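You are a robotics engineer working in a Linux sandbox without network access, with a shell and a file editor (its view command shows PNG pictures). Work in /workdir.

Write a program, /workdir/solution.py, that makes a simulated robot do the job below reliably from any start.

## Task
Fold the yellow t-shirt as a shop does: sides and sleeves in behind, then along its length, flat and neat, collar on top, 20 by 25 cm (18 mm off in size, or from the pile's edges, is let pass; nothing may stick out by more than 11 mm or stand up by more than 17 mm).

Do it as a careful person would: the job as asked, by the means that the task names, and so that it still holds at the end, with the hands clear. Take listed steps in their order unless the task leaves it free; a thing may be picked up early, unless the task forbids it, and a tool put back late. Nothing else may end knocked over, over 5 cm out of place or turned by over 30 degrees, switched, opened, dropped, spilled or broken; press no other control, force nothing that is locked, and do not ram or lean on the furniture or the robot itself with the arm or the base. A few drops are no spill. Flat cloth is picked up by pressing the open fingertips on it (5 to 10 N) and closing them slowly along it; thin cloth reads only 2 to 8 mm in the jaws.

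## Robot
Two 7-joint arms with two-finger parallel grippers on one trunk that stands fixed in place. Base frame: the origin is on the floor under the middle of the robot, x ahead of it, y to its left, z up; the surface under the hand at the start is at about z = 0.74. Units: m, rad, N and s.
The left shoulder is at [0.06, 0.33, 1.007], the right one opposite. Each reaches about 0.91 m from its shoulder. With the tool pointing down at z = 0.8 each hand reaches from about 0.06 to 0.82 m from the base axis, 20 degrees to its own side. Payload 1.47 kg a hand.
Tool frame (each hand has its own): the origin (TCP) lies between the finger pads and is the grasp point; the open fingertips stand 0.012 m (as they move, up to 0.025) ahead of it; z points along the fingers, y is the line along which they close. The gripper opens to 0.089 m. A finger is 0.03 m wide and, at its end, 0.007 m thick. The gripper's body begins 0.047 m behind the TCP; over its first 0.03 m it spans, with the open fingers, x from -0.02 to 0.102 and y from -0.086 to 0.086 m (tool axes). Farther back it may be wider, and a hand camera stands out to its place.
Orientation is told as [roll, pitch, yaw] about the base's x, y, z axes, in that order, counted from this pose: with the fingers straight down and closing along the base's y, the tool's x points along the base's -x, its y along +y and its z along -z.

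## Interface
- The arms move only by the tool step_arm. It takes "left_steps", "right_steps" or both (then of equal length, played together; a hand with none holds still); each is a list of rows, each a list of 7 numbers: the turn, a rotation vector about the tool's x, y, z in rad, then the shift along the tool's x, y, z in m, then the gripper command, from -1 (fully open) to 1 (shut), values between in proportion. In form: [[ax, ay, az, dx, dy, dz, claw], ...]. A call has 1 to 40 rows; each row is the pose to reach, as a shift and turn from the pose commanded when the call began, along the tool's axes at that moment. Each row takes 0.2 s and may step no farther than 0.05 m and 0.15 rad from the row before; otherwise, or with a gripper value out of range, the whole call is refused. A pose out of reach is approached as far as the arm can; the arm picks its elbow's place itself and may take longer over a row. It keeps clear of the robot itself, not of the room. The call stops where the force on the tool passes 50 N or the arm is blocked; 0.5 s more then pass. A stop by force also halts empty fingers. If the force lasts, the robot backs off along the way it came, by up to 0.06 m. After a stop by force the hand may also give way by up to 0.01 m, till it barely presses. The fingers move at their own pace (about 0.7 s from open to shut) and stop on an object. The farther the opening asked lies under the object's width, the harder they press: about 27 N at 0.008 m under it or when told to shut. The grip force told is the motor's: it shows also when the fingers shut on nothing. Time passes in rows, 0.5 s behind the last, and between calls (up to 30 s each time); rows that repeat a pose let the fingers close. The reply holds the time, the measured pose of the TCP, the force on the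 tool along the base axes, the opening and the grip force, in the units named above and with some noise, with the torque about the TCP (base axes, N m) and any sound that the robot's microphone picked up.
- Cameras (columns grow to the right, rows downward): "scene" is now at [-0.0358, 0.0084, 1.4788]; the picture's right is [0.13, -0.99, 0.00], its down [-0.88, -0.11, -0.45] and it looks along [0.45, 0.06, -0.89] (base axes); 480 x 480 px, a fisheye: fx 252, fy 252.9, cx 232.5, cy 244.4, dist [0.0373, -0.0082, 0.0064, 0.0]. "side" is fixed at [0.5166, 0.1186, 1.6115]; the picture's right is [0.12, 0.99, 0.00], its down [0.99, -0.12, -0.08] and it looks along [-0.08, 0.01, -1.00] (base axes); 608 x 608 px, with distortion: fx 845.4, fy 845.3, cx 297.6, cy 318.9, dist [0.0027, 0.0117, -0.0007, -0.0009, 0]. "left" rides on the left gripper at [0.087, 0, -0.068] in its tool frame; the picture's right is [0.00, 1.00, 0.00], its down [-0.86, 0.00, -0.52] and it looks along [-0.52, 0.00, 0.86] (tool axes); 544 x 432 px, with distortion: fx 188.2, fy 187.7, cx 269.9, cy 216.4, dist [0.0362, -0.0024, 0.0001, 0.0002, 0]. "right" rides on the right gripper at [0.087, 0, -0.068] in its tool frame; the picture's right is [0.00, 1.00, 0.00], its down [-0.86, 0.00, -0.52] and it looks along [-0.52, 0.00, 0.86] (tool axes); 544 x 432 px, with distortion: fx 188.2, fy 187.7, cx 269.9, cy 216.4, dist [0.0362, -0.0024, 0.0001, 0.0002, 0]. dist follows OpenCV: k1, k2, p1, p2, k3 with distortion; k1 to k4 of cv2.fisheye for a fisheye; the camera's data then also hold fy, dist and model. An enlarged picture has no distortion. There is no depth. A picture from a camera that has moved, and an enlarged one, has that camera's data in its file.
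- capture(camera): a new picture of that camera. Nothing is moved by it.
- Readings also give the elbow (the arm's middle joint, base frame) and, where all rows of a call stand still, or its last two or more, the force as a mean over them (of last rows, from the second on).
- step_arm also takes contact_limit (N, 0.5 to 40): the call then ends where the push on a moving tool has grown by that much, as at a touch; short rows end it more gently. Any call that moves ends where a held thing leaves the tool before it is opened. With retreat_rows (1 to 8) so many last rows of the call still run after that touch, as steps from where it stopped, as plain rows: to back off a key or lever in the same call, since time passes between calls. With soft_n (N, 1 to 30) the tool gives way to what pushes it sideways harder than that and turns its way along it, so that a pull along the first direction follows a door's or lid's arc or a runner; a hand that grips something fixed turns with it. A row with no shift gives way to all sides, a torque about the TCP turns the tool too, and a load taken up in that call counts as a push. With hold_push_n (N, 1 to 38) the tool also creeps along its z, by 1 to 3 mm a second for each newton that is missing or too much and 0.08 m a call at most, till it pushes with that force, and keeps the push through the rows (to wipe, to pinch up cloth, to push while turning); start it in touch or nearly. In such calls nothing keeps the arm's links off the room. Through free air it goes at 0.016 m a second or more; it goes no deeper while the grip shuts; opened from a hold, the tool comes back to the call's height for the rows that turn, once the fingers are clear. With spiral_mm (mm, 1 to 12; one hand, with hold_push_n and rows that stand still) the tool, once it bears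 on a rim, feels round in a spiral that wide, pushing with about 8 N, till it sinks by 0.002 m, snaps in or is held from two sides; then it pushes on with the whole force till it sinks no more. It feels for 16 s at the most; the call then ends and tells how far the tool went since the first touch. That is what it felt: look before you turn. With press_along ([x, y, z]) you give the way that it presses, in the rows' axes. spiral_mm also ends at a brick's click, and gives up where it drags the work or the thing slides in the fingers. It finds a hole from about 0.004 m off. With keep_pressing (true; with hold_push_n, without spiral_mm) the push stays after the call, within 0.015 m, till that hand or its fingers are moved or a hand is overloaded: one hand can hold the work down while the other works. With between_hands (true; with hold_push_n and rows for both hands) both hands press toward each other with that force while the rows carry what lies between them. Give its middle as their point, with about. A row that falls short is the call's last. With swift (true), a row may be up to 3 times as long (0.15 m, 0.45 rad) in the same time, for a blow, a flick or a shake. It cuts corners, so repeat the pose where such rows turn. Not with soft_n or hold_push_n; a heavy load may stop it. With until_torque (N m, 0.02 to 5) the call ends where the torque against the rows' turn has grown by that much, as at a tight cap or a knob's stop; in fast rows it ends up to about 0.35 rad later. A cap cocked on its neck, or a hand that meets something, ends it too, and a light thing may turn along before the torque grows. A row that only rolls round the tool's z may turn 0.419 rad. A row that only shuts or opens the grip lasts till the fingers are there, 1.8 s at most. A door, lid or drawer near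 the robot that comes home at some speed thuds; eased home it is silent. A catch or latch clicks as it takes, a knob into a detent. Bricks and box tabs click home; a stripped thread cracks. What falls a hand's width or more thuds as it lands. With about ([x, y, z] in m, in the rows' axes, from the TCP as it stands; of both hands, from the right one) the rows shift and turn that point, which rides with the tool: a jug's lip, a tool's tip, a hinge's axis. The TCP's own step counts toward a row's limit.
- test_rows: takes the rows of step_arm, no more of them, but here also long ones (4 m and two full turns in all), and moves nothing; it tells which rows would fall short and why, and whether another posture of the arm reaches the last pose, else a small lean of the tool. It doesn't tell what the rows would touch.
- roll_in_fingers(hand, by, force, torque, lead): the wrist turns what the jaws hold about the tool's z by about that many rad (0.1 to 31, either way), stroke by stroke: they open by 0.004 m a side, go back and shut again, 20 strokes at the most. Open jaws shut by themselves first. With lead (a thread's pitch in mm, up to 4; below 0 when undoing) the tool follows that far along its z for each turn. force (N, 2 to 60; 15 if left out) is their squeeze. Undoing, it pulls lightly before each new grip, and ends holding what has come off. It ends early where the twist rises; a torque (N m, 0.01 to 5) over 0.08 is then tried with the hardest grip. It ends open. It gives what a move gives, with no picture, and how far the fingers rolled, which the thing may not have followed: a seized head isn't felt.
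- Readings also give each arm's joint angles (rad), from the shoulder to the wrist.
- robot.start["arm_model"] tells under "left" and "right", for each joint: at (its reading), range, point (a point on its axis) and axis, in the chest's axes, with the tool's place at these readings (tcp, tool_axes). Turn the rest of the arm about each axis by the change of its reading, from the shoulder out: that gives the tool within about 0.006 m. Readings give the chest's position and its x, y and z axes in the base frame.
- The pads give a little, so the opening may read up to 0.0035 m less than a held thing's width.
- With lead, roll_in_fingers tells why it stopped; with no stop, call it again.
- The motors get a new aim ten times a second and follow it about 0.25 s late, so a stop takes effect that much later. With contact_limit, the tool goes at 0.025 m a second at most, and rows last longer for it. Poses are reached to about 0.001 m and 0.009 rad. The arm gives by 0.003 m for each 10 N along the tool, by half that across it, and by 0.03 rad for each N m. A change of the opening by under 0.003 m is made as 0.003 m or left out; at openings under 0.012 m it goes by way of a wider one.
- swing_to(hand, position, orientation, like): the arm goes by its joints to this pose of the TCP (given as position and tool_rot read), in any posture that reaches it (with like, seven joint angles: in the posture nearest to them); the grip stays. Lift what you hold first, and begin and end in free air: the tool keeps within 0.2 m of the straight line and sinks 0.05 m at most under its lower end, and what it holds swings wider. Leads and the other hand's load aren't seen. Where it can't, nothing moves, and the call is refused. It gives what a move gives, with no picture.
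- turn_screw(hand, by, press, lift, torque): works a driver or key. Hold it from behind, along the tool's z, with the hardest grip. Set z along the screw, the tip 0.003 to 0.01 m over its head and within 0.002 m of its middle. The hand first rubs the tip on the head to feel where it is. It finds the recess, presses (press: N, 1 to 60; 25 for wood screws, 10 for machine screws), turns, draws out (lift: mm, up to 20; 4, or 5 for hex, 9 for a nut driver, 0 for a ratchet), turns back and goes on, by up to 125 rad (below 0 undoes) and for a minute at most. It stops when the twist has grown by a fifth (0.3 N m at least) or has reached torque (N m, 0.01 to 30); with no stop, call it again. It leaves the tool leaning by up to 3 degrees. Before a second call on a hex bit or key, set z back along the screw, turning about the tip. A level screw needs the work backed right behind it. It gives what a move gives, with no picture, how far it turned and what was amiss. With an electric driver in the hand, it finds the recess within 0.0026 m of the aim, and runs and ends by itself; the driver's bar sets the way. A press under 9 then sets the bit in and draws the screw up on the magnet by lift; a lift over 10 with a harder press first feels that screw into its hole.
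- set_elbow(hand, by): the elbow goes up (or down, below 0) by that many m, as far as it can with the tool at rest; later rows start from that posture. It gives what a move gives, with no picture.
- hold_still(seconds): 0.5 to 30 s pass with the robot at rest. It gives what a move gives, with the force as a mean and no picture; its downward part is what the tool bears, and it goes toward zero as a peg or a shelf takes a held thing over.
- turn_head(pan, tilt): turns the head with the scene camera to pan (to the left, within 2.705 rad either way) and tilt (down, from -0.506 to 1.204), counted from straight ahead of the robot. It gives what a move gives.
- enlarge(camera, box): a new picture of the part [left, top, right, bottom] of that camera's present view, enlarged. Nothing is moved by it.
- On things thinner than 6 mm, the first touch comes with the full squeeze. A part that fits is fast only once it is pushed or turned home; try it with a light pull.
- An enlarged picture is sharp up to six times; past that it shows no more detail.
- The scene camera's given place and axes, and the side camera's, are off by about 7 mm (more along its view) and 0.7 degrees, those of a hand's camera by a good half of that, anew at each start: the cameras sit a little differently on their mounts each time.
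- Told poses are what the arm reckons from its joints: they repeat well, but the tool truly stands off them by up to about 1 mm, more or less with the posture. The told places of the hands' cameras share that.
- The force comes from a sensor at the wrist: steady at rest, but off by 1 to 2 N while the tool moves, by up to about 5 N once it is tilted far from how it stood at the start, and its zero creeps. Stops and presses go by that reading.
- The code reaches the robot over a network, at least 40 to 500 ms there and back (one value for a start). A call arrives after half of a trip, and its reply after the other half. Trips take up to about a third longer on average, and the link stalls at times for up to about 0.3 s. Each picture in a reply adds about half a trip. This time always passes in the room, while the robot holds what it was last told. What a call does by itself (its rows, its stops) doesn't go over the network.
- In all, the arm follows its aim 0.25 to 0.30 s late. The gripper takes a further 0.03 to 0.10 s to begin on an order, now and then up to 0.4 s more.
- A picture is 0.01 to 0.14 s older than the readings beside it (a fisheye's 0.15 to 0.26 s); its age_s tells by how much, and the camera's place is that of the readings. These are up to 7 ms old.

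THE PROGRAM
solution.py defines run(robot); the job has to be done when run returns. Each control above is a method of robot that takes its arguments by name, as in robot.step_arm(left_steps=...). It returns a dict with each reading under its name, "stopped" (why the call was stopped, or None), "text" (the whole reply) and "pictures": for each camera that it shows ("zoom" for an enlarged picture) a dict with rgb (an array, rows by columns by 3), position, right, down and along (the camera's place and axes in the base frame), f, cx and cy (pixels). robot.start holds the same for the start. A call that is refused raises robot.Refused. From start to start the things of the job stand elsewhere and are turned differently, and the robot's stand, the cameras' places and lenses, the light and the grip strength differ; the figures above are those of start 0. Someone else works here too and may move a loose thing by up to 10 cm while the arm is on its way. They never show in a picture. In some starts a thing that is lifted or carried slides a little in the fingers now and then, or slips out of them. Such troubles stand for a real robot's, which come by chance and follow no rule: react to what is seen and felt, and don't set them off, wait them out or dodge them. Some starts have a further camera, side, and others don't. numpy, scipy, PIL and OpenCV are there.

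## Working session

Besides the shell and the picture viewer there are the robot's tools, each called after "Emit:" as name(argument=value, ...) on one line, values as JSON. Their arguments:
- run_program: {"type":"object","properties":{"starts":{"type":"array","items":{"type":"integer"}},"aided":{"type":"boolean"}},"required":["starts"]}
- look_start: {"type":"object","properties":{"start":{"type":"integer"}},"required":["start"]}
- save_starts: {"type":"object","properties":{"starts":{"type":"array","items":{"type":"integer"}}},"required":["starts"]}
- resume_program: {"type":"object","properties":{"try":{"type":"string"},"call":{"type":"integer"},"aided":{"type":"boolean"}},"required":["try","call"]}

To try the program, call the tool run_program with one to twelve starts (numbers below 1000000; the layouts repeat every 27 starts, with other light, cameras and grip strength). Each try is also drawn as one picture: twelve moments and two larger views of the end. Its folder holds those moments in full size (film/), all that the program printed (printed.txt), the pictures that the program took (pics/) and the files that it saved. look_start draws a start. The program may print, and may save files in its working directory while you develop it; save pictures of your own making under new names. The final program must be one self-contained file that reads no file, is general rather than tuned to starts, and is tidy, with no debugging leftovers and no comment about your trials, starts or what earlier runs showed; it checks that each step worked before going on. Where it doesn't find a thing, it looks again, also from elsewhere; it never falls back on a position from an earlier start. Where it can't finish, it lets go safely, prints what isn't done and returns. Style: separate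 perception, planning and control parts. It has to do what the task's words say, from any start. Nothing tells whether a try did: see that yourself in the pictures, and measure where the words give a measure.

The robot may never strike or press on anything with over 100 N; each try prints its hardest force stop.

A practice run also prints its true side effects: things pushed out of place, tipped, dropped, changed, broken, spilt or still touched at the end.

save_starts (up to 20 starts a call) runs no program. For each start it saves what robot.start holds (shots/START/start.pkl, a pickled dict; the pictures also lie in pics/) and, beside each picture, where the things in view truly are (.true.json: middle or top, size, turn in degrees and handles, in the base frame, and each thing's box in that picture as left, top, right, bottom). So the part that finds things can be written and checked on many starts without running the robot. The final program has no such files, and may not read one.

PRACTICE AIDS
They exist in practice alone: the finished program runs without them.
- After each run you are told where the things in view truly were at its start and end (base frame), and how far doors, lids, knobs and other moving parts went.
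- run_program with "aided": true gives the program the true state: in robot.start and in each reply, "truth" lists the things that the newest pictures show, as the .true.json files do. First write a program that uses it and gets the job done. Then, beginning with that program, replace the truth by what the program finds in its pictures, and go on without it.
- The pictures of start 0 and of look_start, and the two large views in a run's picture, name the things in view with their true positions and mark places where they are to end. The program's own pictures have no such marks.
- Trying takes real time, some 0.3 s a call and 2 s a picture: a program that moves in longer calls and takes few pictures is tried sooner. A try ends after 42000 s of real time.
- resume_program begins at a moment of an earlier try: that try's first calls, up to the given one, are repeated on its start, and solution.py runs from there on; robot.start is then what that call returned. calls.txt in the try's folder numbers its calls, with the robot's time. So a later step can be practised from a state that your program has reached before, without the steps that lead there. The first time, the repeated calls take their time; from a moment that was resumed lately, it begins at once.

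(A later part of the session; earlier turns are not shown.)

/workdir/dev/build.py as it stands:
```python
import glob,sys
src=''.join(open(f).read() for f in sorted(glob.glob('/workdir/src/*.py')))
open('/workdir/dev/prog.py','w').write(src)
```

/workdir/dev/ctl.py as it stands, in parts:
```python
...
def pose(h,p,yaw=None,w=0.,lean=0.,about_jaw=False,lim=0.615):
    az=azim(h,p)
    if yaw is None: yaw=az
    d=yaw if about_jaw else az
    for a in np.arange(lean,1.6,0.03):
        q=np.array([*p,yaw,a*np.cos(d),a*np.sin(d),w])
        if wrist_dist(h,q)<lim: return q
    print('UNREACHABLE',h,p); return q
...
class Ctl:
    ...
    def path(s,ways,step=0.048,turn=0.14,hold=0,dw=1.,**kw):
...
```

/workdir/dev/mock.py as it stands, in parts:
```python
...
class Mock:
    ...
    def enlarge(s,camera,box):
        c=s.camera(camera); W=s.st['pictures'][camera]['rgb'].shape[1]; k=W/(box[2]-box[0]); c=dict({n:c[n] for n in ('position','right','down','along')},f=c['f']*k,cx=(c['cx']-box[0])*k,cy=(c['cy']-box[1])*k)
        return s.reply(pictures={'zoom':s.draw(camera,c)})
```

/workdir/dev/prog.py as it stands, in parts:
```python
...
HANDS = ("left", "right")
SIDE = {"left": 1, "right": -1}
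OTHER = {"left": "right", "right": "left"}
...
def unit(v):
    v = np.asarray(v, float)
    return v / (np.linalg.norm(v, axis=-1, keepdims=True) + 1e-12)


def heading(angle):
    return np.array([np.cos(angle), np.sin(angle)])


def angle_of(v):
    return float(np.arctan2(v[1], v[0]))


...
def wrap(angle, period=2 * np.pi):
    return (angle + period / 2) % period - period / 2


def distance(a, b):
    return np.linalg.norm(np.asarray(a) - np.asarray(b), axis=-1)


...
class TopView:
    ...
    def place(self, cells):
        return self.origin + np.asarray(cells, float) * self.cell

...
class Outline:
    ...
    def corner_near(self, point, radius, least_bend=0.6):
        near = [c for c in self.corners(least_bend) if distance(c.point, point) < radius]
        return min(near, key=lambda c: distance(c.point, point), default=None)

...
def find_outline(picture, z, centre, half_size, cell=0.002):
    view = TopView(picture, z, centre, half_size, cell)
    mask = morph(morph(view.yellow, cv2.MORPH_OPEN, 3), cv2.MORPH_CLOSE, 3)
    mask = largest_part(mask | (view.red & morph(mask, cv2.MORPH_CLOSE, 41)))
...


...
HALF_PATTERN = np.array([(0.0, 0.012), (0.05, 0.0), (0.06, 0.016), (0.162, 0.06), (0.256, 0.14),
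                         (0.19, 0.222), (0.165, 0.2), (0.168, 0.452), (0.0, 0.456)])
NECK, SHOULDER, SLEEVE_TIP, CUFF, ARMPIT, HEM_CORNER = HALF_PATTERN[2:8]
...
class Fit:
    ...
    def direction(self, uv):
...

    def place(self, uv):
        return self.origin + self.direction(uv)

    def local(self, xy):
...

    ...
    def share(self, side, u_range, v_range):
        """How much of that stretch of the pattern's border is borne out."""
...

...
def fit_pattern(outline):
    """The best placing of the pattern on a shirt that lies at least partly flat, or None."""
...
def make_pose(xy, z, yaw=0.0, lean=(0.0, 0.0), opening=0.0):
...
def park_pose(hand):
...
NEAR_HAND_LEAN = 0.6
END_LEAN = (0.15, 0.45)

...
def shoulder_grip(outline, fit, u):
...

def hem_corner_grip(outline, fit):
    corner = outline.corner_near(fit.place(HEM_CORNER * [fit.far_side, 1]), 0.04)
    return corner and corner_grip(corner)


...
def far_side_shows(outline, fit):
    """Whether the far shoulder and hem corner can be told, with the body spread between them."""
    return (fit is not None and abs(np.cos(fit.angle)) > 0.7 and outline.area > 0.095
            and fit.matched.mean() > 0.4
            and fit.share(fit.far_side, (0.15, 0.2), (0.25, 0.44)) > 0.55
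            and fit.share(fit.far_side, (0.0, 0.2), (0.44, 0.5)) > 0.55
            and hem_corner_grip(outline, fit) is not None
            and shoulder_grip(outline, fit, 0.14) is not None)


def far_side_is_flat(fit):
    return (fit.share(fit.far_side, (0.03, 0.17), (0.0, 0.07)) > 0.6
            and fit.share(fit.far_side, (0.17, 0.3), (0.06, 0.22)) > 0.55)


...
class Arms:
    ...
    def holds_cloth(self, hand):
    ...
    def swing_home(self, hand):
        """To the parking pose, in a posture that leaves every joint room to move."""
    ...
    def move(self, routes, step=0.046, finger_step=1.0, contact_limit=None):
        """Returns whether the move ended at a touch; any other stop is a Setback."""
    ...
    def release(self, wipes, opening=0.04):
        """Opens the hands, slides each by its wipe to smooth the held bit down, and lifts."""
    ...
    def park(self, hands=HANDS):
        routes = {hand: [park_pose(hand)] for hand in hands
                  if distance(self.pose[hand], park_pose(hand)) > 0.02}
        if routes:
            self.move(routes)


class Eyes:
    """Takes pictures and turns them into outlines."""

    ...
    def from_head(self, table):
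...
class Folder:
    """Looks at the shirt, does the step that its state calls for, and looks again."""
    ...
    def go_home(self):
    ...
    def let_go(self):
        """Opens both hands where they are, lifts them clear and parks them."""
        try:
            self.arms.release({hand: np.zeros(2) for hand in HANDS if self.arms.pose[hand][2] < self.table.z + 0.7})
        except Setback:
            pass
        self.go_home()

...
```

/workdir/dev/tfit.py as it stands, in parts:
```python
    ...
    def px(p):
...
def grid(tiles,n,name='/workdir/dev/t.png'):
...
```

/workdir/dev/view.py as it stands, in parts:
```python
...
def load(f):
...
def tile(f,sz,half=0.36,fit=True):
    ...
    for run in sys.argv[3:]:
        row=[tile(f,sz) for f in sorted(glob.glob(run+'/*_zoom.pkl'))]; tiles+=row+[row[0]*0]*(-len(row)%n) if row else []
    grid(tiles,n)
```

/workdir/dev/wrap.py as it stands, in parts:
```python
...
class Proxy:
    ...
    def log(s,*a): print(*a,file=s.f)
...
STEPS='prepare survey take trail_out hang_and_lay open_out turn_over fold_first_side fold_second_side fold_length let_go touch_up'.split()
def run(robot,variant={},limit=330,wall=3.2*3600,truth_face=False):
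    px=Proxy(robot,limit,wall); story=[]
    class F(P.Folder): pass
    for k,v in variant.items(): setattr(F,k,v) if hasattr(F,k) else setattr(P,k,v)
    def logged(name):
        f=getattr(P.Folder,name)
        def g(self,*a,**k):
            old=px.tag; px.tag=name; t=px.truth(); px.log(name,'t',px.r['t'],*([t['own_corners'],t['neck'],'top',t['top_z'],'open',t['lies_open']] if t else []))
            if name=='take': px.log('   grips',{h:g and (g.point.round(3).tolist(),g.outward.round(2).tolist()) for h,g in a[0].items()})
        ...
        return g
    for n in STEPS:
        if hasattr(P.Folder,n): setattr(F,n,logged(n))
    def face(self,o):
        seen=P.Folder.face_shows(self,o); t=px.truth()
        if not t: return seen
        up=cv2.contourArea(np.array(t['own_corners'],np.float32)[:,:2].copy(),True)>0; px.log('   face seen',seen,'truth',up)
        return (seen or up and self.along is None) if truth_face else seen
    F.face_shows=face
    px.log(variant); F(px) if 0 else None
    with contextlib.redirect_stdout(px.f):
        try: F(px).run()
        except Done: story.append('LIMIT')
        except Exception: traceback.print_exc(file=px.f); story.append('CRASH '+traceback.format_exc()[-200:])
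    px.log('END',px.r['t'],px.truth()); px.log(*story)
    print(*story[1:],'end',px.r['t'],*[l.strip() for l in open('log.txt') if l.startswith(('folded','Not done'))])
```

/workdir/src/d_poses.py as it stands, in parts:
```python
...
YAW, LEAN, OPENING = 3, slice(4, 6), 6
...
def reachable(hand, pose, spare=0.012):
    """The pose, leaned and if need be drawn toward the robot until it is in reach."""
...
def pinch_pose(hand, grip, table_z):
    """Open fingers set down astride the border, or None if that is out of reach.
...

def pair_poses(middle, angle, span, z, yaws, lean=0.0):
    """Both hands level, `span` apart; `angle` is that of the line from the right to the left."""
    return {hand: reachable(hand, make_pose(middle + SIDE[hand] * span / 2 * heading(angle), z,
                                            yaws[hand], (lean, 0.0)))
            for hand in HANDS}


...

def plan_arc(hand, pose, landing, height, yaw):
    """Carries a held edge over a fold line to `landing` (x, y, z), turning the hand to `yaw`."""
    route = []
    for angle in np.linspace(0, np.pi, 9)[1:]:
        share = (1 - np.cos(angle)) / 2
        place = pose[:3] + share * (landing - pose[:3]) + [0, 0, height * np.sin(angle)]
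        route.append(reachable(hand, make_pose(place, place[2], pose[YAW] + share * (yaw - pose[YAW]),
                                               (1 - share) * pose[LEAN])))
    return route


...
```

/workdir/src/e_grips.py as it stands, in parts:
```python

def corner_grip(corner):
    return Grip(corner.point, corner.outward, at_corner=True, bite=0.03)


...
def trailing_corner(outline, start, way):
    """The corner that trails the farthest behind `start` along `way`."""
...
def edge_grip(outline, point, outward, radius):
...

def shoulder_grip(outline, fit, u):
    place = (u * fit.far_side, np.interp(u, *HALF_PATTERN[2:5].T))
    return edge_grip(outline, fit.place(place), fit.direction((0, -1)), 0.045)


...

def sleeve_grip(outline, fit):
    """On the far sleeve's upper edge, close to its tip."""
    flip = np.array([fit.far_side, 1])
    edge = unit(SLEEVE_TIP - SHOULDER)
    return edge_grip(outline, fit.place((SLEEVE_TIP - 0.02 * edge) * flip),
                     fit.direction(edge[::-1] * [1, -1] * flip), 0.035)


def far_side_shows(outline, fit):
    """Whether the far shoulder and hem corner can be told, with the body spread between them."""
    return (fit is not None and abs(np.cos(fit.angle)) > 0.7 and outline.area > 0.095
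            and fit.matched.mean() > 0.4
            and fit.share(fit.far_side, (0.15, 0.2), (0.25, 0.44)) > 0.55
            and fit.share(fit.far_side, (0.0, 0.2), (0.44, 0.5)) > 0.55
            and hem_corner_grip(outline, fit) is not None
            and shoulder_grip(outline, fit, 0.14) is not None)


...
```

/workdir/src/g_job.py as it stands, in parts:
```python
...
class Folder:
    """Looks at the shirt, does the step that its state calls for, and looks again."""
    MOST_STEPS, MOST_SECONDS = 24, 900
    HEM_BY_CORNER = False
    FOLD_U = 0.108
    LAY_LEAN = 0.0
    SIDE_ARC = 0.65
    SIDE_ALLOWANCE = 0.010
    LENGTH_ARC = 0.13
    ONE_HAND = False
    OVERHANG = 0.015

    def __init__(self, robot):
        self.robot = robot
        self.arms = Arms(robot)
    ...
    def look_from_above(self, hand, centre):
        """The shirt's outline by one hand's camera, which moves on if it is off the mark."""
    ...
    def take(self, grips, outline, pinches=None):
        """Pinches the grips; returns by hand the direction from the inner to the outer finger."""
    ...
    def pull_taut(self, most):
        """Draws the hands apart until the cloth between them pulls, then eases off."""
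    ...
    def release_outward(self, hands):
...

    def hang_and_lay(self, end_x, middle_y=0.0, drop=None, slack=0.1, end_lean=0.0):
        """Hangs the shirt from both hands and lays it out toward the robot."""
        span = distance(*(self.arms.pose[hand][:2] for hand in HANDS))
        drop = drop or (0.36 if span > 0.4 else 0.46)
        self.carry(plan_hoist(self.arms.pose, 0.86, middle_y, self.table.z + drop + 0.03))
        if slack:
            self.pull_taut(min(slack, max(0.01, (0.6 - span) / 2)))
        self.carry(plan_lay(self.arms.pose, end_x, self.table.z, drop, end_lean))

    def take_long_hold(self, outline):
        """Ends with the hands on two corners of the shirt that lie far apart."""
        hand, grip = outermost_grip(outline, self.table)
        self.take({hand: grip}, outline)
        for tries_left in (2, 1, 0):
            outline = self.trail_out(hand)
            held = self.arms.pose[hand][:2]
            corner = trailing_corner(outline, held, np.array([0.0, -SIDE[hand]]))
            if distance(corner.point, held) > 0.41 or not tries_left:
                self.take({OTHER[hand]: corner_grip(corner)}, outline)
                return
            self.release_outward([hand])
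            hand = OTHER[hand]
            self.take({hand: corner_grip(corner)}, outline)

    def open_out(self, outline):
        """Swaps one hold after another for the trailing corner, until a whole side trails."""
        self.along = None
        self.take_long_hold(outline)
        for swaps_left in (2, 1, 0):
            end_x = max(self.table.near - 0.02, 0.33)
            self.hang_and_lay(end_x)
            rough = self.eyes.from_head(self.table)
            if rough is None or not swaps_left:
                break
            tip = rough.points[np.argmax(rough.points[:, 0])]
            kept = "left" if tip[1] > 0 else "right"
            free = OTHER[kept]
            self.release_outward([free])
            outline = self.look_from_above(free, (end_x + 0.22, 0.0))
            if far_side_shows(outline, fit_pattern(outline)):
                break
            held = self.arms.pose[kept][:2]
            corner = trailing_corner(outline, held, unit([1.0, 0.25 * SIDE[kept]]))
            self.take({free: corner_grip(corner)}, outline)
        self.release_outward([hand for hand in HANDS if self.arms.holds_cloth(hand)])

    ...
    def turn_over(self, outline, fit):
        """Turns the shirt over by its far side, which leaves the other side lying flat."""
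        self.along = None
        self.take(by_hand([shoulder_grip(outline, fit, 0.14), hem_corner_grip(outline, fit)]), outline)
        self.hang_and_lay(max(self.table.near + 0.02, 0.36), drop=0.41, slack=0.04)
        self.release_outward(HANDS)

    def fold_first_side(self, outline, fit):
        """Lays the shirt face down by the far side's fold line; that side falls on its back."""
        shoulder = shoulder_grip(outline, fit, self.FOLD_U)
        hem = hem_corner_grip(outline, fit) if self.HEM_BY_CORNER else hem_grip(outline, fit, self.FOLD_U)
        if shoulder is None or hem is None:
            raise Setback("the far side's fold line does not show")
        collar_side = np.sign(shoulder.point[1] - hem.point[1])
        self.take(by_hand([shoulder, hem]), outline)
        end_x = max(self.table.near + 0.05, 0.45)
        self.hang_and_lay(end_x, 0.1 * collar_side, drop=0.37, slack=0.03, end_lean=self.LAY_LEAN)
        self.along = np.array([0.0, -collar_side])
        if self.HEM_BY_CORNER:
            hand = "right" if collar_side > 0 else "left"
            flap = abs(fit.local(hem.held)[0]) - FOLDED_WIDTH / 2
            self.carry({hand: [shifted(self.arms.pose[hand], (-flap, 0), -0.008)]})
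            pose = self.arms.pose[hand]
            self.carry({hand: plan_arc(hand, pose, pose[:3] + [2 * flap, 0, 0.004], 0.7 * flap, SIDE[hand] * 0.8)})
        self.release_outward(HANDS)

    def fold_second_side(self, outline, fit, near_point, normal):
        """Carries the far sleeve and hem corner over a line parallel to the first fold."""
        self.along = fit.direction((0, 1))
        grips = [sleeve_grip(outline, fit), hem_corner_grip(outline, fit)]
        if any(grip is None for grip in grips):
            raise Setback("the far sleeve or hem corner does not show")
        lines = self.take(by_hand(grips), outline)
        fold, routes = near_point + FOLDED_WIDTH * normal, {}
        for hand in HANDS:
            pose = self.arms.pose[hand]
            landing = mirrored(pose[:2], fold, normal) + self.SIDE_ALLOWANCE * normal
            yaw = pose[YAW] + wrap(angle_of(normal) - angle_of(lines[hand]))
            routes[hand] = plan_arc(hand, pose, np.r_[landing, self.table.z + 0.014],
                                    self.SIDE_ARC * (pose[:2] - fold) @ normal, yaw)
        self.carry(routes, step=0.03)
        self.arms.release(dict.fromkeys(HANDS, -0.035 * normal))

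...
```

View /workdir/dev/t.png

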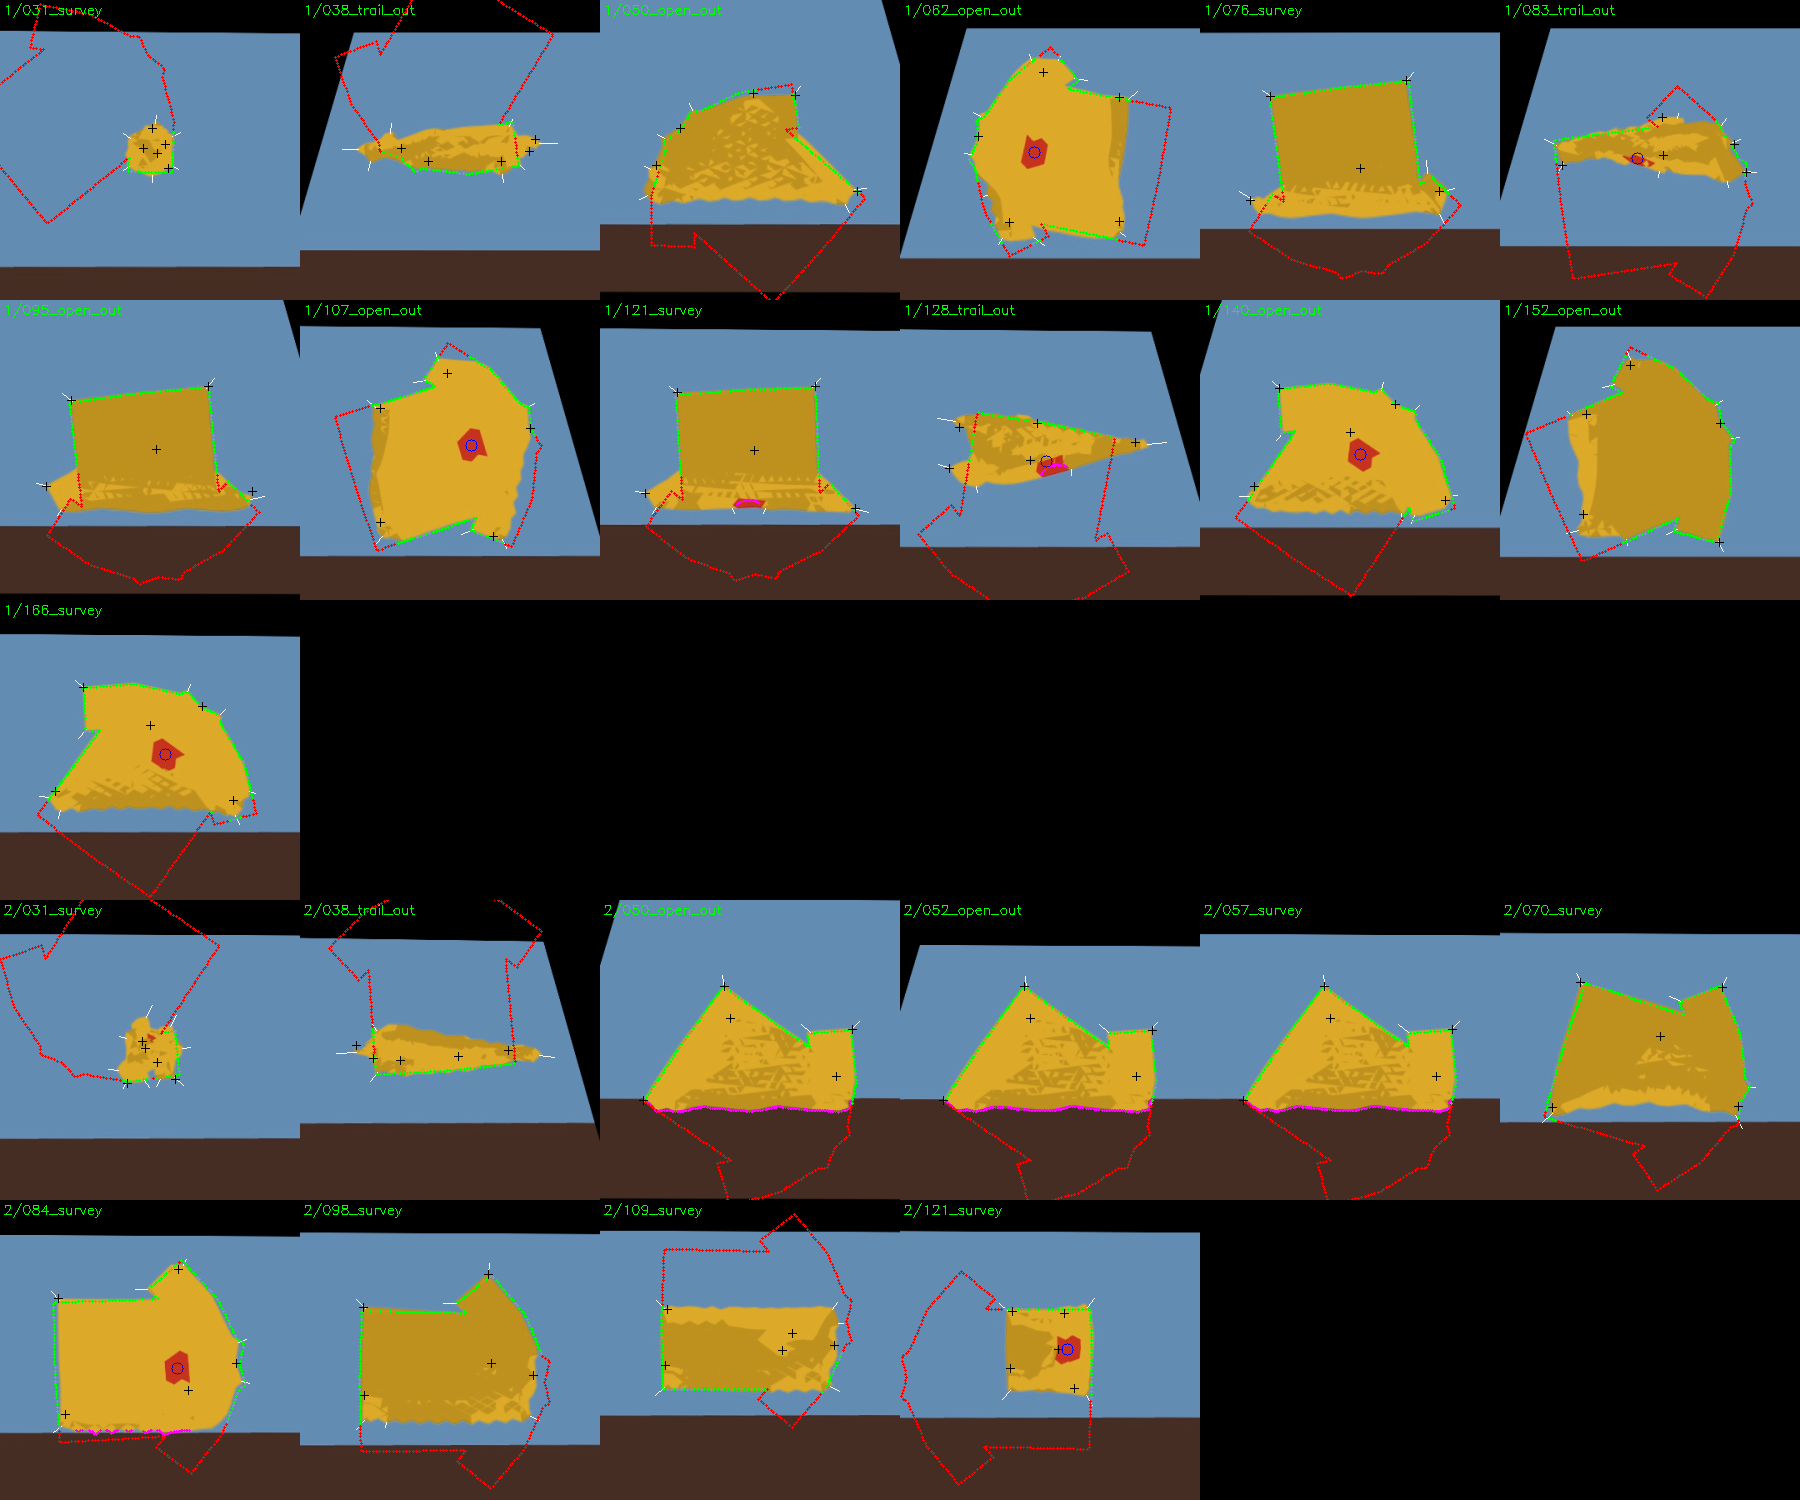

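```bash
cd /workdir; python - <<'EOF'
def sub(p,a,b,n=1):
    s=open(p).read(); assert a in s,(p,a); open(p,'w').write(s.replace(a,b) if n==0 else s.replace(a,b,n))
sub('src/d_poses.py',"END_LEAN = (0.15, 0.45)","END_LEAN = (0.17, 0.5)")
p='src/e_grips.py'
sub(p,"""def hem_corner_grip(outline, fit):
    corner = outline.corner_near(fit.place(HEM_CORNER * [fit.far_side, 1]), 0.04)""","""def hem_corner_grip(outline, fit):
    corner = outline.corner_near(fit.place(HEM_CORNER * [fit.far_side, 1]), 0.075)""")
sub(p,"""            and fit.matched.mean() > 0.4
            and fit.share(fit.far_side, (0.15, 0.2), (0.25, 0.44)) > 0.55
            and fit.share(fit.far_side, (0.0, 0.2), (0.44, 0.5)) > 0.55
""","""            and fit.matched.mean() > 0.36 and fit.share(fit.far_side, (0.0, 0.3), (0.0, 0.5)) > 0.5
""")
sub(p,"""(0.06, 0.22)) > 0.55)""","""(0.06, 0.22)) > 0.55
            and fit.share(fit.far_side, (0.06, 0.2), (0.40, 0.5)) > 0.6)""")
p='src/f_control.py'
sub(p,"""        if routes:
            self.move(routes)
""","""        if routes:
            self.move(routes)
        for hand in hands:
            if np.abs(np.subtract(self.reading[hand + "_joint angles"], self.READY_JOINTS)).max() > 1.3:
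                self.swing_home(hand)
""")
p='src/g_job.py'
sub(p,'''        """Opens both hands where they are, lifts them clear and parks them."""
        try:
            self.arms.release({hand: np.zeros(2) for hand in HANDS if self.arms.pose[hand][2] < self.table.z + 0.7})
        except Setback:
            pass
        self.go_home()''','''        """Sets down whatever is held, lifts the hands clear and parks them."""
        arms, table = self.arms, self.table
        empty = [hand for hand in HANDS if not arms.holds_cloth(hand)]
        held = [hand for hand in HANDS if hand not in empty]
        try:
            if empty:
                arms.release(dict.fromkeys(empty, np.zeros(2)))
                arms.move({hand: [park_pose(hand)] for hand in empty})
            if any(arms.pose[hand][2] > table.z + 0.06 for hand in held):
                x = max(table.near + 0.15, 0.5)
                arms.move({hand: [make_pose((x, arms.pose[hand][1] if empty == [] else 0.3 * SIDE[hand]),
                                            table.z + 0.04)] for hand in held})
        except Setback:
            pass
        try:
            if held:
                arms.release(dict.fromkeys(held, np.zeros(2)))
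        except Setback:
            pass
        self.go_home()''')
p='dev/wrap.py'
sub(p,"    F.face_shows=face\n","""    F.face_shows=face
    def carry(self,*a,**k):
        P.Folder.carry(self,*a,**k)
        if film and k.get('step',1)>0.01 and len(next(iter(a[0].values())))>1: old=px.tag; px.tag+='_film'; px.enlarge(camera='scene',box=[115,60,365,310]); px.tag=old
    F.carry=carry
""")
sub(p,"truth_face=False)","truth_face=False,film=True)")
sub('dev/view.py',"for f in sorted(glob.glob(run+'/*_zoom.pkl'))]","for f in sorted(glob.glob(run+'/*_zoom.pkl')) if 'film' not in f]")
EOF
python dev/build.py
(for k in 1 5 12; do echo "== $k"; python dev/tmock.py $k None | cut -c1-150 | head -6; done) > /tmp/a.txt & (for k in 13 14 15; do echo "== $k"; python dev/tmock.py $k None | cut -c1-150| head -6; done) > /tmp/b.txt; wait; cat /tmp/a.txt /tmp/b.txt
cat > solution.py <<'EOF'
import sys,os
sys.path.insert(0,'/workdir/dev')
import wrap
def run(robot):
    k=int(os.getcwd().split('start')[-1])
    wrap.run(robot,dict(HEM_BY_CORNER=k%3==2,ONE_HAND=k%2==1,LENGTH_ARC=(0.11,0.17)[k//2%2],SIDE_ARC=(0.55,0.8)[k//4%2]),limit=290,truth_face=True)
EOF
```

```text
== 1
open_out@41 open_out@137 open_out@232 open_out@327 LIMIT end 331.6
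near 0.276 clear 0.063 calib err [[0.0001, 0.0004, -0.0004, -0.0001, -0.0, 0.0], [0.0004, 0.0003, 0.0001, -0.0001, 0.0001, 0.0001]] 0.7370152646681268

== 5
open_out@42 open_out@140 open_out@236 first_side@294 second_side@321 LIMIT end 333.0
near 0.316 clear 0.066 calib err [[0.0012, 0.0002, -0.0002, -0.0001, 0.0006, -0.0003], [-0.0004, -0.0009, -0.0002, 0.0003, -0.0003, -0.0011]] 0.737015

== 12
open_out@42 open_out@137 open_out@238 LIMIT end 332.6
near 0.444 clear 0.026 calib err [[0.0005, -0.0006, -0.0002, 0.0002, 0.0007, 0.0015], [0.0002, 0.0001, -0.0001, -0.0, 0.0005, 0.0012]] 0.7370102015047
326 left err 0.000 jump 0.56 q [-1.5  0.1  1.8  2.6 -0.2  0.6  0.5] at [0.42 0.22 0.79]
== 13
open_out@42 open_out@140 open_out@235 first_side@288 second_side@315 LIMIT end 332.2
near 0.38 clear 0.04 calib err [[-0.0005, 0.0, -0.0005, 0.0001, -0.0007, -0.0019], [0.0012, -0.0007, -0.0001, 0.0004, -0.0001, -0.0013]] 0.73701224975

== 14
open_out@41 open_out@137 turn_over@213 first_side@241 second_side@267 length@288 end 320.6 folded to 0.199 by 0.208 m, stick-out 0.005
near 0.252 clear 0.0 calib err [[0.0004, 0.0012, -0.0003, -0.0005, 0.0, -0.0005], [-0.0011, 0.0007, -0.0008, -0.0002, -0.0013, -0.0015]] 0.73701527019
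291 arms gap 0.012 [array([0.61, 0.29, 0.88]), array([0.45, 0.23, 0.87])]
291 arms gap 0.001 [array([0.61, 0.3 , 0.86]), array([0.45, 0.27, 0.86])]
292 arms gap 0.010 [array([0.62, 0.32, 0.85]), array([0.45, 0.31, 0.85])]
297 arms gap 0.014 [array([0.62, 0.28, 0.81]), array([0.46, 0.27, 0.81])]
== 15
open_out@42 open_out@142 open_out@241 LIMIT end 332.2
near 0.388 clear 0.038 calib err [[0.0012, 0.0012, -0.001, -0.0003, -0.0001, -0.0025], [0.0011, -0.0002, -0.0004, 0.0002, 0.0004, 0.0004]] 0.737012096
213 left err 0.000 jump 0.13 q [-2.4 -1.1  2.8  1.   1.   0.6 -1. ] at [ 0.75 -0.12  0.79]
213 left err 0.000 jump 0.13 q [-2.5 -1.2  2.9  0.9  1.   0.6 -1.1] at [ 0.75 -0.12  0.76]
213 left err 0.000 jump 0.02 q [-2.5 -1.2  2.9  0.9  1.   0.6 -1.1] at [ 0.75 -0.12  0.75]
214 left err 0.000 jump 0.01 q [-2.5 -1.2  2.9  0.9  1.   0.5 -1.1] at [ 0.75 -0.12  0.74]
```

```bash
cd /workdir; cat > /tmp/q.py <<'EOF'
import sys; sys.path.insert(0,'/workdir/dev')
from view import *
tiles=[]
for k in (1,12,15):
  for f in [f for f in sorted(glob.glob(f'/tmp/m_start{k}/*_zoom.pkl')) if 'film' not in f and 'trail' not in f][1:7]:
    d=load(f); o=find_outline(d['pic'],0.745,(0.6,0),0.42); fit=fit_pattern(o); s=fit.far_side
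    print(f[-28:],round(np.cos(fit.angle),2),round(o.area,3),fit.matched.mean().round(2),fit.share(s,(0,0.3),(0,0.5)).round(2),hem_corner_grip(o,fit) is not None,shoulder_grip(o,fit,0.14) is not None); tiles.append(tile(f,280))
grid(tiles,6)
EOF
python /tmp/q.py
```

```text
start1/053_open_out_zoom.pkl -0.75 0.089 0.39 0.6 True True
start1/067_open_out_zoom.pkl -0.98 0.124 0.53 0.62 False True
m_start1/083_survey_zoom.pkl 0.12 0.108 0.55 0.6 True False
start1/105_open_out_zoom.pkl 0.11 0.102 0.46 0.53 True False
start1/119_open_out_zoom.pkl 0.95 0.129 0.49 0.59 False True
m_start1/135_survey_zoom.pkl 0.05 0.102 0.49 0.56 True False
tart12/053_open_out_zoom.pkl -0.58 0.106 0.53 0.76 False True
tart12/055_open_out_zoom.pkl -0.57 0.105 0.53 0.76 False True
tart12/069_open_out_zoom.pkl -0.22 0.121 0.44 0.6 False True
_start12/085_survey_zoom.pkl 0.2 0.127 0.56 0.47 True False
tart12/107_open_out_zoom.pkl -0.64 0.108 0.53 0.78 False True
tart12/109_open_out_zoom.pkl -0.63 0.107 0.54 0.79 False True
tart15/053_open_out_zoom.pkl 1.0 0.09 0.32 0.63 True True
tart15/055_open_out_zoom.pkl 1.0 0.089 0.32 0.63 True True
tart15/069_open_out_zoom.pkl 0.17 0.124 0.32 0.44 False True
_start15/086_survey_zoom.pkl -0.63 0.109 0.54 0.79 False True
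tart15/108_open_out_zoom.pkl 0.16 0.099 0.42 0.49 True False
tart15/110_open_out_zoom.pkl 0.16 0.099 0.42 0.49 True False
```

View /workdir/dev/t.png

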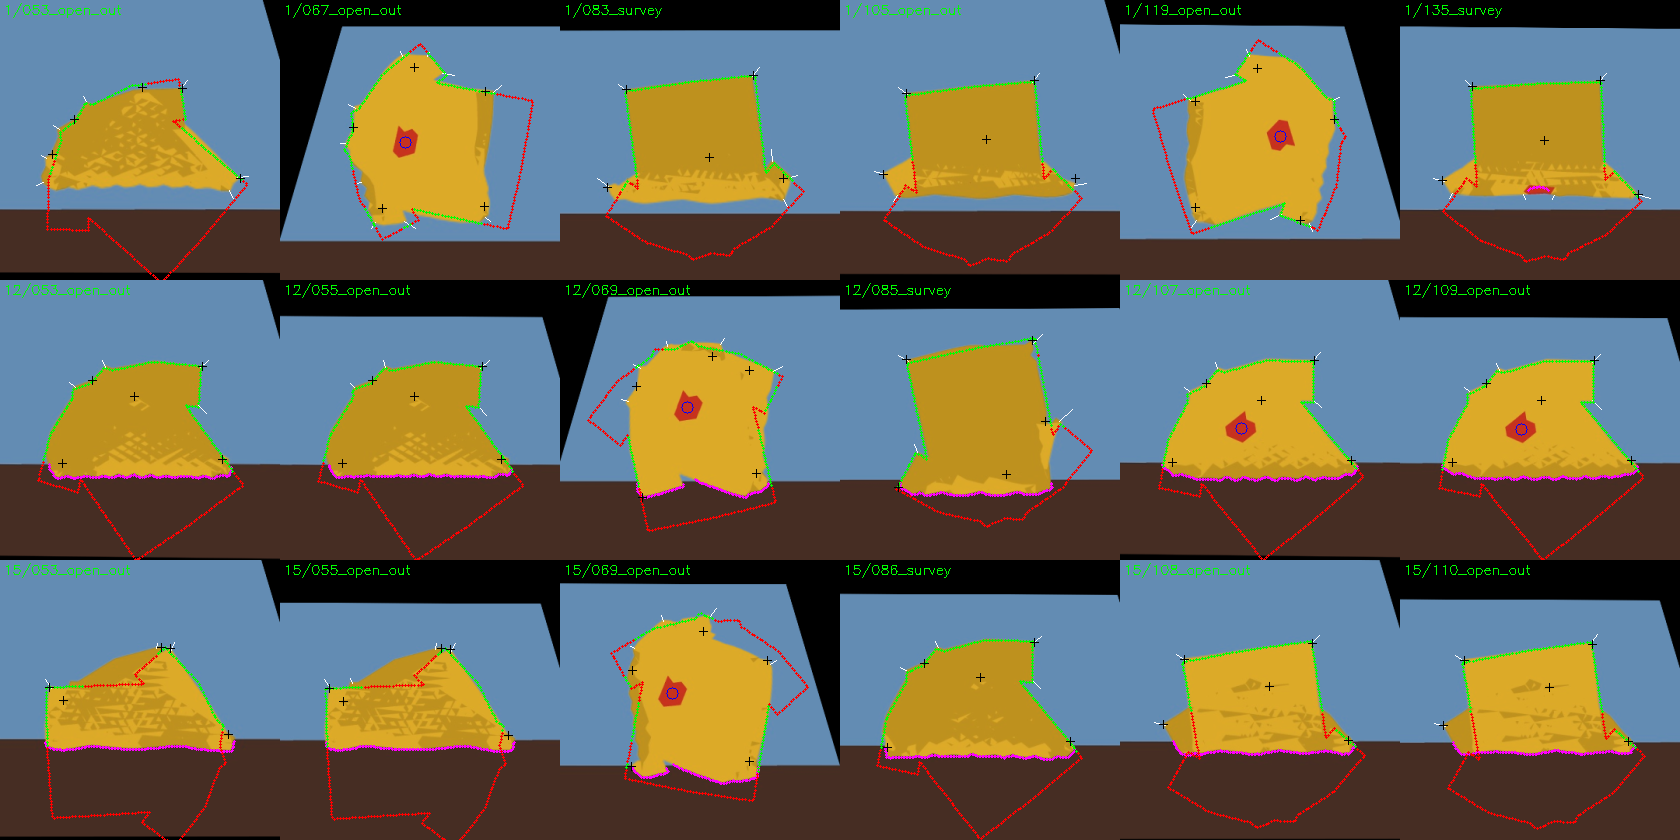

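```bash
cd /workdir; python - <<'EOF'
import re
def sub(p,a,b,n=1):
    s=open(p).read(); assert a in s,(p,a); open(p,'w').write(s.replace(a,b) if n==0 else s.replace(a,b,n))
def between(p,a,b,new):
    s=open(p).read(); i=s.index(a); j=s.index(b,i); open(p,'w').write(s[:i]+new+s[j:])
between('src/d_poses.py','def pair_poses','def plan_arc','''def pair_routes(waypoints):
    """Routes for both hands from (middle, line from the right to the left hand, yaws)."""
    return {hand: [reachable(hand, make_pose(place, place[2], yaws[hand]))
                   for middle, line, yaws in waypoints
                   for place in [middle + SIDE[hand] * line / 2]] for hand in HANDS}


def middle_and_line(poses):
    return (poses["left"][:3] + poses["right"][:3]) / 2, poses["left"][:3] - poses["right"][:3]


def plan_hoist(poses, goal, lead):
    """From any two holds to side by side about `goal`, the left hand higher by `lead`."""
    middle, line = middle_and_line(poses)
    waypoints = []
    for rise, share in ((0.2, 0.0), (0.55, 0.33), (0.85, 0.66), (1.0, 1.0)):
        angle = angle_of(line) + share * (np.pi / 2 - angle_of(line))
        level = np.sqrt(max(line @ line - (rise * lead) ** 2, 0.04))
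        waypoints.append((middle + (goal - middle) * [share, share, rise],
                          np.r_[level * heading(angle), rise * lead],
                          {hand: (1 - share) * poses[hand][YAW] for hand in HANDS}))
    return pair_routes(waypoints)


def plan_lay(poses, end_x, table_z, drop, lead):
    """Toward the robot and down, so that cloth hanging by `drop` is drawn out on the table."""
    middle, line = middle_and_line(poses)
    profile = ((0.0, drop + 0.02), (0.22, 0.86 * drop), (0.55, 0.44 * drop), (0.85, 0.06), (1.0, 0.018))
    return pair_routes([(np.array([middle[0] + share * (end_x - middle[0]), middle[1], table_z + height]),
                         np.array([-share * lead, line[1], (1 - share) * lead]),
                         dict.fromkeys(HANDS, 0.0)) for share, height in profile])


''')
p='src/e_grips.py'
between(p,'def shoulder_grip','def sleeve_grip','''def shoulder_grip(outline, fit, side, u=SHOULDER_U):
    place = (u * side, np.interp(u, *HALF_PATTERN[2:5].T))
    return edge_grip(outline, fit.place(place), fit.direction((0, -1)), 0.045)


def hem_grip(outline, fit, side, u):
    return edge_grip(outline, fit.place((u * side, HEM_CORNER[1])), fit.direction((0, 1)), 0.03)


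def hem_corner_grip(outline, fit, side):
    corner = outline.corner_near(fit.place(HEM_CORNER * [side, 1]), 0.075)
    return corner and corner_grip(corner)


def partner_grip(outline, fit, held):
    """With one end of a side in hand at `held`: the grip on its other end, and by how much
    the held spot lies farther out from the shirt's middle. None if the pattern can't tell."""
    if fit is None or fit.matched.mean() < 0.38:
        return None
    u, v = fit.local(held)
    side = np.sign(u)
    if distance((abs(u), v), HEM_CORNER) < 0.07 and fit.share(side, (0.03, 0.3), (0.0, 0.14)) > 0.5:
        grip = shoulder_grip(outline, fit, side)
    elif v < CUFF[1] and abs(u) > 0.1 and fit.share(side, (0.0, 0.2), (0.33, 0.5)) > 0.6:
        grip = hem_corner_grip(outline, fit, side)
    else:
        return None
    return grip and (grip, np.clip(abs(u) - SHOULDER_U, 0.0, 0.1))


''')
sub(p,"def corner_grip","SHOULDER_U = 0.14  # where a shoulder is held to hang the shirt by one side\n\n\ndef corner_grip")
sub(p,"hem_corner_grip(outline, fit) is","hem_corner_grip(outline, fit, fit.far_side) is")
sub(p,"shoulder_grip(outline, fit, 0.14) is","shoulder_grip(outline, fit, fit.far_side) is")
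p='src/g_job.py'
between(p,'    def hang_and_lay','    def take_long_hold','''    def hang_and_lay(self, end_x, middle_y=0.0, drop=None, slack=0.1, lead=0.0):
        """Hangs the shirt from both hands and lays it out toward the robot."""
        span = distance(*(self.arms.pose[hand][:2] for hand in HANDS))
        drop = drop or (0.36 if span > 0.42 else 0.44)
        goal = np.array([0.86, middle_y, self.table.z + drop + 0.03])
        self.carry(plan_hoist(self.arms.pose, goal, lead))
        self.pull_taut(min(slack, max(0.01, (0.6 - span) / 2)))
        self.carry(plan_lay(self.arms.pose, end_x + abs(lead) / 2, self.table.z, drop, lead))

''')
between(p,'        for swaps_left in','        self.release_outward([hand for','''        end_x, lead = max(self.table.near - 0.02, 0.33), 0.0
        for swaps_left in (2, 1, 0):
            self.hang_and_lay(end_x, lead=lead)
            rough = self.eyes.from_head(self.table)
            if rough is None or not swaps_left:
                break
            tip = rough.points[np.argmax(rough.points[:, 0])]
            kept = "left" if tip[1] > 0 else "right"
            free = OTHER[kept]
            self.release_outward([free])
            outline = self.look_from_above(free, (end_x + 0.22, 0.0))
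            fit = fit_pattern(outline)
            if far_side_shows(outline, fit):
                break
            held = self.arms.pose[kept][:2]
            grip, lead = partner_grip(outline, fit, held) or (None, 0.0)
            if grip is None or pinch_pose(free, grip, self.table.z) is None:
                grip, lead = corner_grip(trailing_corner(outline, held, unit([1.0, 0.25 * SIDE[kept]]))), 0.0
            lead *= SIDE[kept]
            self.take({free: grip}, outline)
''')
sub(p,"[shoulder_grip(outline, fit, 0.14), hem_corner_grip(outline, fit)]","[shoulder_grip(outline, fit, fit.far_side), hem_corner_grip(outline, fit, fit.far_side)]")
sub(p,"shoulder_grip(outline, fit, self.FOLD_U)","shoulder_grip(outline, fit, fit.far_side, self.FOLD_U)")
sub(p,"hem_corner_grip(outline, fit) if self.HEM_BY_CORNER else hem_grip(outline, fit, self.FOLD_U)","hem_corner_grip(outline, fit, fit.far_side) if self.HEM_BY_CORNER else hem_grip(outline, fit, fit.far_side, self.FOLD_U)")
sub(p,", end_lean=self.LAY_LEAN)",", lead=0.0)")
sub(p,"    LAY_LEAN = 0.0\n","")
sub(p,"[sleeve_grip(outline, fit), hem_corner_grip(outline, fit)]","[sleeve_grip(outline, fit), hem_corner_grip(outline, fit, fit.far_side)]")
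EOF
python dev/build.py; cat > dev/mm.sh <<'EOF'
#!/bin/bash
# run the mock on the given starts, two at a time
printf '%s\n' "$@" | xargs -P2 -I{} sh -c 'python /workdir/dev/tmock.py {} None "${VAR:-dict()}" | grep -v "^$" | cut -c1-170 | grep -v "^near" | head -${N:-4} | sed "s/^/{}: /"'
EOF
chmod +x dev/mm.sh; dev/mm.sh 1 5 12 13 15 8 9 11
```

```text
5: open_out@42 first_side@119 second_side@145 length@169 end 199.2 folded to 0.197 by 0.218 m, stick-out 0.007
5: 181 arms gap 0.020 [array([0.47, 0.09, 0.8 ]), array([0.63, 0.09, 0.81])]
5: 182 arms gap 0.018 [array([0.47, 0.1 , 0.78]), array([0.63, 0.1 , 0.78])]
5: 183 arms gap 0.018 [array([0.47, 0.1 , 0.78]), array([0.63, 0.11, 0.78])]
1: open_out@41 open_out@139 open_out@234 open_out@330 LIMIT end 333.0
1: 282 arms gap 0.020 [array([0.33, 0.24, 0.78]), array([0.55, 0.2 , 0.77])]
1: 282 arms gap 0.017 [array([0.33, 0.24, 0.78]), array([0.55, 0.2 , 0.76])]
1: 283 arms gap 0.017 [array([0.33, 0.24, 0.78]), array([0.55, 0.2 , 0.76])]
12: open_out@42 first_side@119 second_side@145 length@165 end 198.2 folded to 0.237 by 0.223 m, stick-out 0.010
12: 175 arms gap 0.019 [array([0.68, 0.23, 0.86]), array([0.51, 0.23, 0.86])]
12: 175 arms gap 0.012 [array([0.68, 0.21, 0.87]), array([0.51, 0.2 , 0.87])]
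12: 175 arms gap 0.012 [array([0.68, 0.18, 0.89]), array([0.52, 0.17, 0.89])]
15: open_out@42 turn_over@139 turn_over@165 first_side@195 second_side@221 length@242 end 272.2 folded to 0.205 by 0.207 m, stick-out 0.005
15: 222 right err 0.000 jump 0.51 q [ 1.9 -0.2 -1.8  2.  -0.1  1.1 -0.3] at [ 0.55 -0.33  0.94]
15: 226 right err 0.008 jump 0.02 q [ 3.1 -1.2 -2.3  1.  -0.8  1.2 -0.3] at [ 0.72 -0.1   0.74]
15: 228 right err 0.000 jump 0.03 q [ 3.  -1.2 -2.2  1.  -0.8  1.2 -0.2] at [ 0.71 -0.09  0.74]
13: open_out@42 open_out@139 turn_over@193 turn_over@220 first_side@248 second_side@274 length@298 end 328.0 folded to 0.202 by 0.212 m, stick-out 0.004
8: open_out@41 turn_over@138 turn_over@166 turn_over@196 first_side@226 second_side@252 length@276 end 308.8 folded to 0.194 by 0.204 m, stick-out 0.005
8: 288 left err 0.000 jump 0.08 q [-0.7  0.3  1.2  2.5 -0.3  0.1  0.7] at [0.47 0.05 0.83]
8: 288 left err 0.000 jump 0.11 q [-0.7  0.5  1.1  2.5 -0.4  0.1  0.6] at [0.47 0.07 0.78]
8: 288 left err 0.000 jump 0.10 q [-0.7  0.6  1.   2.5 -0.4  0.   0.6] at [0.47 0.08 0.76]
9: open_out@41 open_out@136 open_out@233 first_side@329 LIMIT end 332.2
9: 206 left err 0.000 jump 0.51 q [-1.2 -0.1  1.8  2.5  0.3  0.6  1. ] at [0.39 0.11 0.79]
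9: 222 left err 0.000 jump 0.55 q [-1.4  0.1  1.8  2.6 -0.2  0.6  0.6] at [0.4  0.16 0.79]
9: 331 left err 0.000 jump 0.52 q [-1.6 -0.2  1.8  2.4  0.3  0.7  0.2] at [0.48 0.24 0.82]
11: open_out@42 first_side@157 second_side@183 length@204 end 236.6 folded to 0.199 by 0.224 m, stick-out 0.018
11: 218 arms gap 0.019 [array([0.47, 0.14, 0.78]), array([0.62, 0.13, 0.79])]
11: 219 arms gap 0.018 [array([0.47, 0.14, 0.82]), array([0.62, 0.13, 0.82])]
11: 219 arms gap 0.017 [array([0.47, 0.14, 0.85]), array([0.62, 0.13, 0.85])]
```

```bash
cd /workdir; sed -i 's/for k in (1,12,15)/for k in (1,8,9)/; s/hem_corner_grip(o,fit)/hem_corner_grip(o,fit,s)/; s/shoulder_grip(o,fit,0.14)/shoulder_grip(o,fit,s)/' /tmp/q.py; python /tmp/q.py; grep -E "grips|^[a-z]" /tmp/m_start9/log.txt | cut -c1-150 | sed -n 4,22p
```

```text
start1/053_open_out_zoom.pkl -0.76 0.09 0.37 0.62 True True
start1/067_open_out_zoom.pkl -0.98 0.12 0.45 0.54 False True
m_start1/083_survey_zoom.pkl 0.11 0.116 0.64 0.64 True False
start1/105_open_out_zoom.pkl 0.05 0.107 0.52 0.59 True False
start1/119_open_out_zoom.pkl 1.0 0.114 0.47 0.44 True False
m_start1/135_survey_zoom.pkl 1.0 0.108 0.51 0.44 True False
start8/053_open_out_zoom.pkl -0.99 0.086 0.34 0.68 True True
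start8/055_open_out_zoom.pkl -0.99 0.085 0.34 0.68 True True
start8/069_open_out_zoom.pkl -0.25 0.111 0.41 0.78 False True
m_start8/085_survey_zoom.pkl 0.97 0.112 0.54 1.0 True True
m_start8/101_survey_zoom.pkl 1.0 0.135 0.6 0.84 True True
m_start8/118_survey_zoom.pkl 1.0 0.136 0.57 0.78 True True
start9/053_open_out_zoom.pkl -0.01 0.106 0.54 0.56 True False
start9/067_open_out_zoom.pkl 1.0 0.115 0.42 0.44 True False
m_start9/083_survey_zoom.pkl -0.01 0.108 0.59 0.58 True False
start9/105_open_out_zoom.pkl 0.1 0.103 0.45 0.51 True False
start9/119_open_out_zoom.pkl 1.0 0.112 0.46 0.42 True False
m_start9/136_survey_zoom.pkl 0.99 0.107 0.51 0.43 True False
open_out t 41.4 [[0.523, -0.148, 0.742], [0.514, -0.163, 0.742], [0.551, -0.134, 0.742], [0.444, -0.062, 0.742]] [0.468, -0.228, 0.742] top 0.769 open
take t 41.4 [[0.523, -0.148, 0.742], [0.514, -0.163, 0.742], [0.551, -0.134, 0.742], [0.444, -0.062, 0.742]] [0.468, -0.228, 0.742] top 0.769 open 0
   grips {'right': ([0.425, -0.062], [-0.16, 0.99])}
trail_out t 47.8 [[0.523, -0.148, 0.742], [0.514, -0.163, 0.742], [0.551, -0.134, 0.742], [0.444, -0.062, 0.742]] [0.468, -0.228, 0.742] top 0.769 ope
take t 59.6 [[0.483, -0.145, 0.742], [0.538, -0.047, 0.742], [0.531, -0.007, 0.742], [0.516, -0.368, 0.742]] [0.5, -0.218, 0.742] top 0.766 open 0
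   grips {'left': ([0.533, -0.01], [0.03, 1.0])}
hang_and_lay t 66.0 [[0.483, -0.145, 0.742], [0.538, -0.047, 0.742], [0.534, -0.003, 0.742], [0.516, -0.368, 0.742]] [0.5, -0.218, 0.742] top 0.766 op
take t 83.4 [[0.637, -0.191, 0.742], [0.636, 0.144, 0.742], [0.336, 0.204, 0.742], [0.393, -0.212, 0.742]] [0.472, -0.019, 0.742] top 0.763 open 0
   grips {'left': ([0.636, -0.188], [0.71, -0.7])}
hang_and_lay t 90.2 [[0.637, -0.2, 0.742], [0.635, 0.144, 0.742], [0.342, 0.194, 0.742], [0.393, -0.212, 0.742]] [0.472, -0.019, 0.742] top 0.763 open
take t 107.4 [[0.399, 0.136, 0.742], [0.676, 0.109, 0.742], [0.734, -0.113, 0.742], [0.398, -0.151, 0.742]] [0.542, -0.124, 0.743] top 0.768 open 0
   grips {'left': ([0.75, -0.124], [1.0, -0.03])}
hang_and_lay t 114.4 [[0.402, 0.13, 0.742], [0.676, 0.109, 0.742], [0.733, -0.117, 0.742], [0.398, -0.151, 0.742]] [0.542, -0.124, 0.743] top 0.768 op
survey t 129.2 [[0.636, -0.188, 0.742], [0.636, 0.142, 0.742], [0.362, 0.222, 0.742], [0.378, -0.218, 0.742]] [0.452, -0.019, 0.742] top 0.763 open 0
open_out t 135.6 [[0.636, -0.188, 0.742], [0.636, 0.142, 0.742], [0.362, 0.222, 0.742], [0.378, -0.218, 0.742]] [0.452, -0.019, 0.742] top 0.763 open 
take t 135.6 [[0.636, -0.188, 0.742], [0.636, 0.142, 0.742], [0.362, 0.222, 0.742], [0.378, -0.218, 0.742]] [0.452, -0.019, 0.742] top 0.763 open 0
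   grips {'left': ([0.352, 0.221], [0.16, 0.99])}
trail_out t 142.8 [[0.636, -0.188, 0.742], [0.611, 0.154, 0.742], [0.362, 0.222, 0.742], [0.378, -0.218, 0.742]] [0.452, -0.019, 0.742] top 0.762 open
take t 154.8 [[0.55, -0.014, 0.742], [0.452, 0.183, 0.742], [0.469, 0.415, 0.742], [0.465, -0.016, 0.742]] [0.582, 0.17, 0.742] top 0.763 open 0
```

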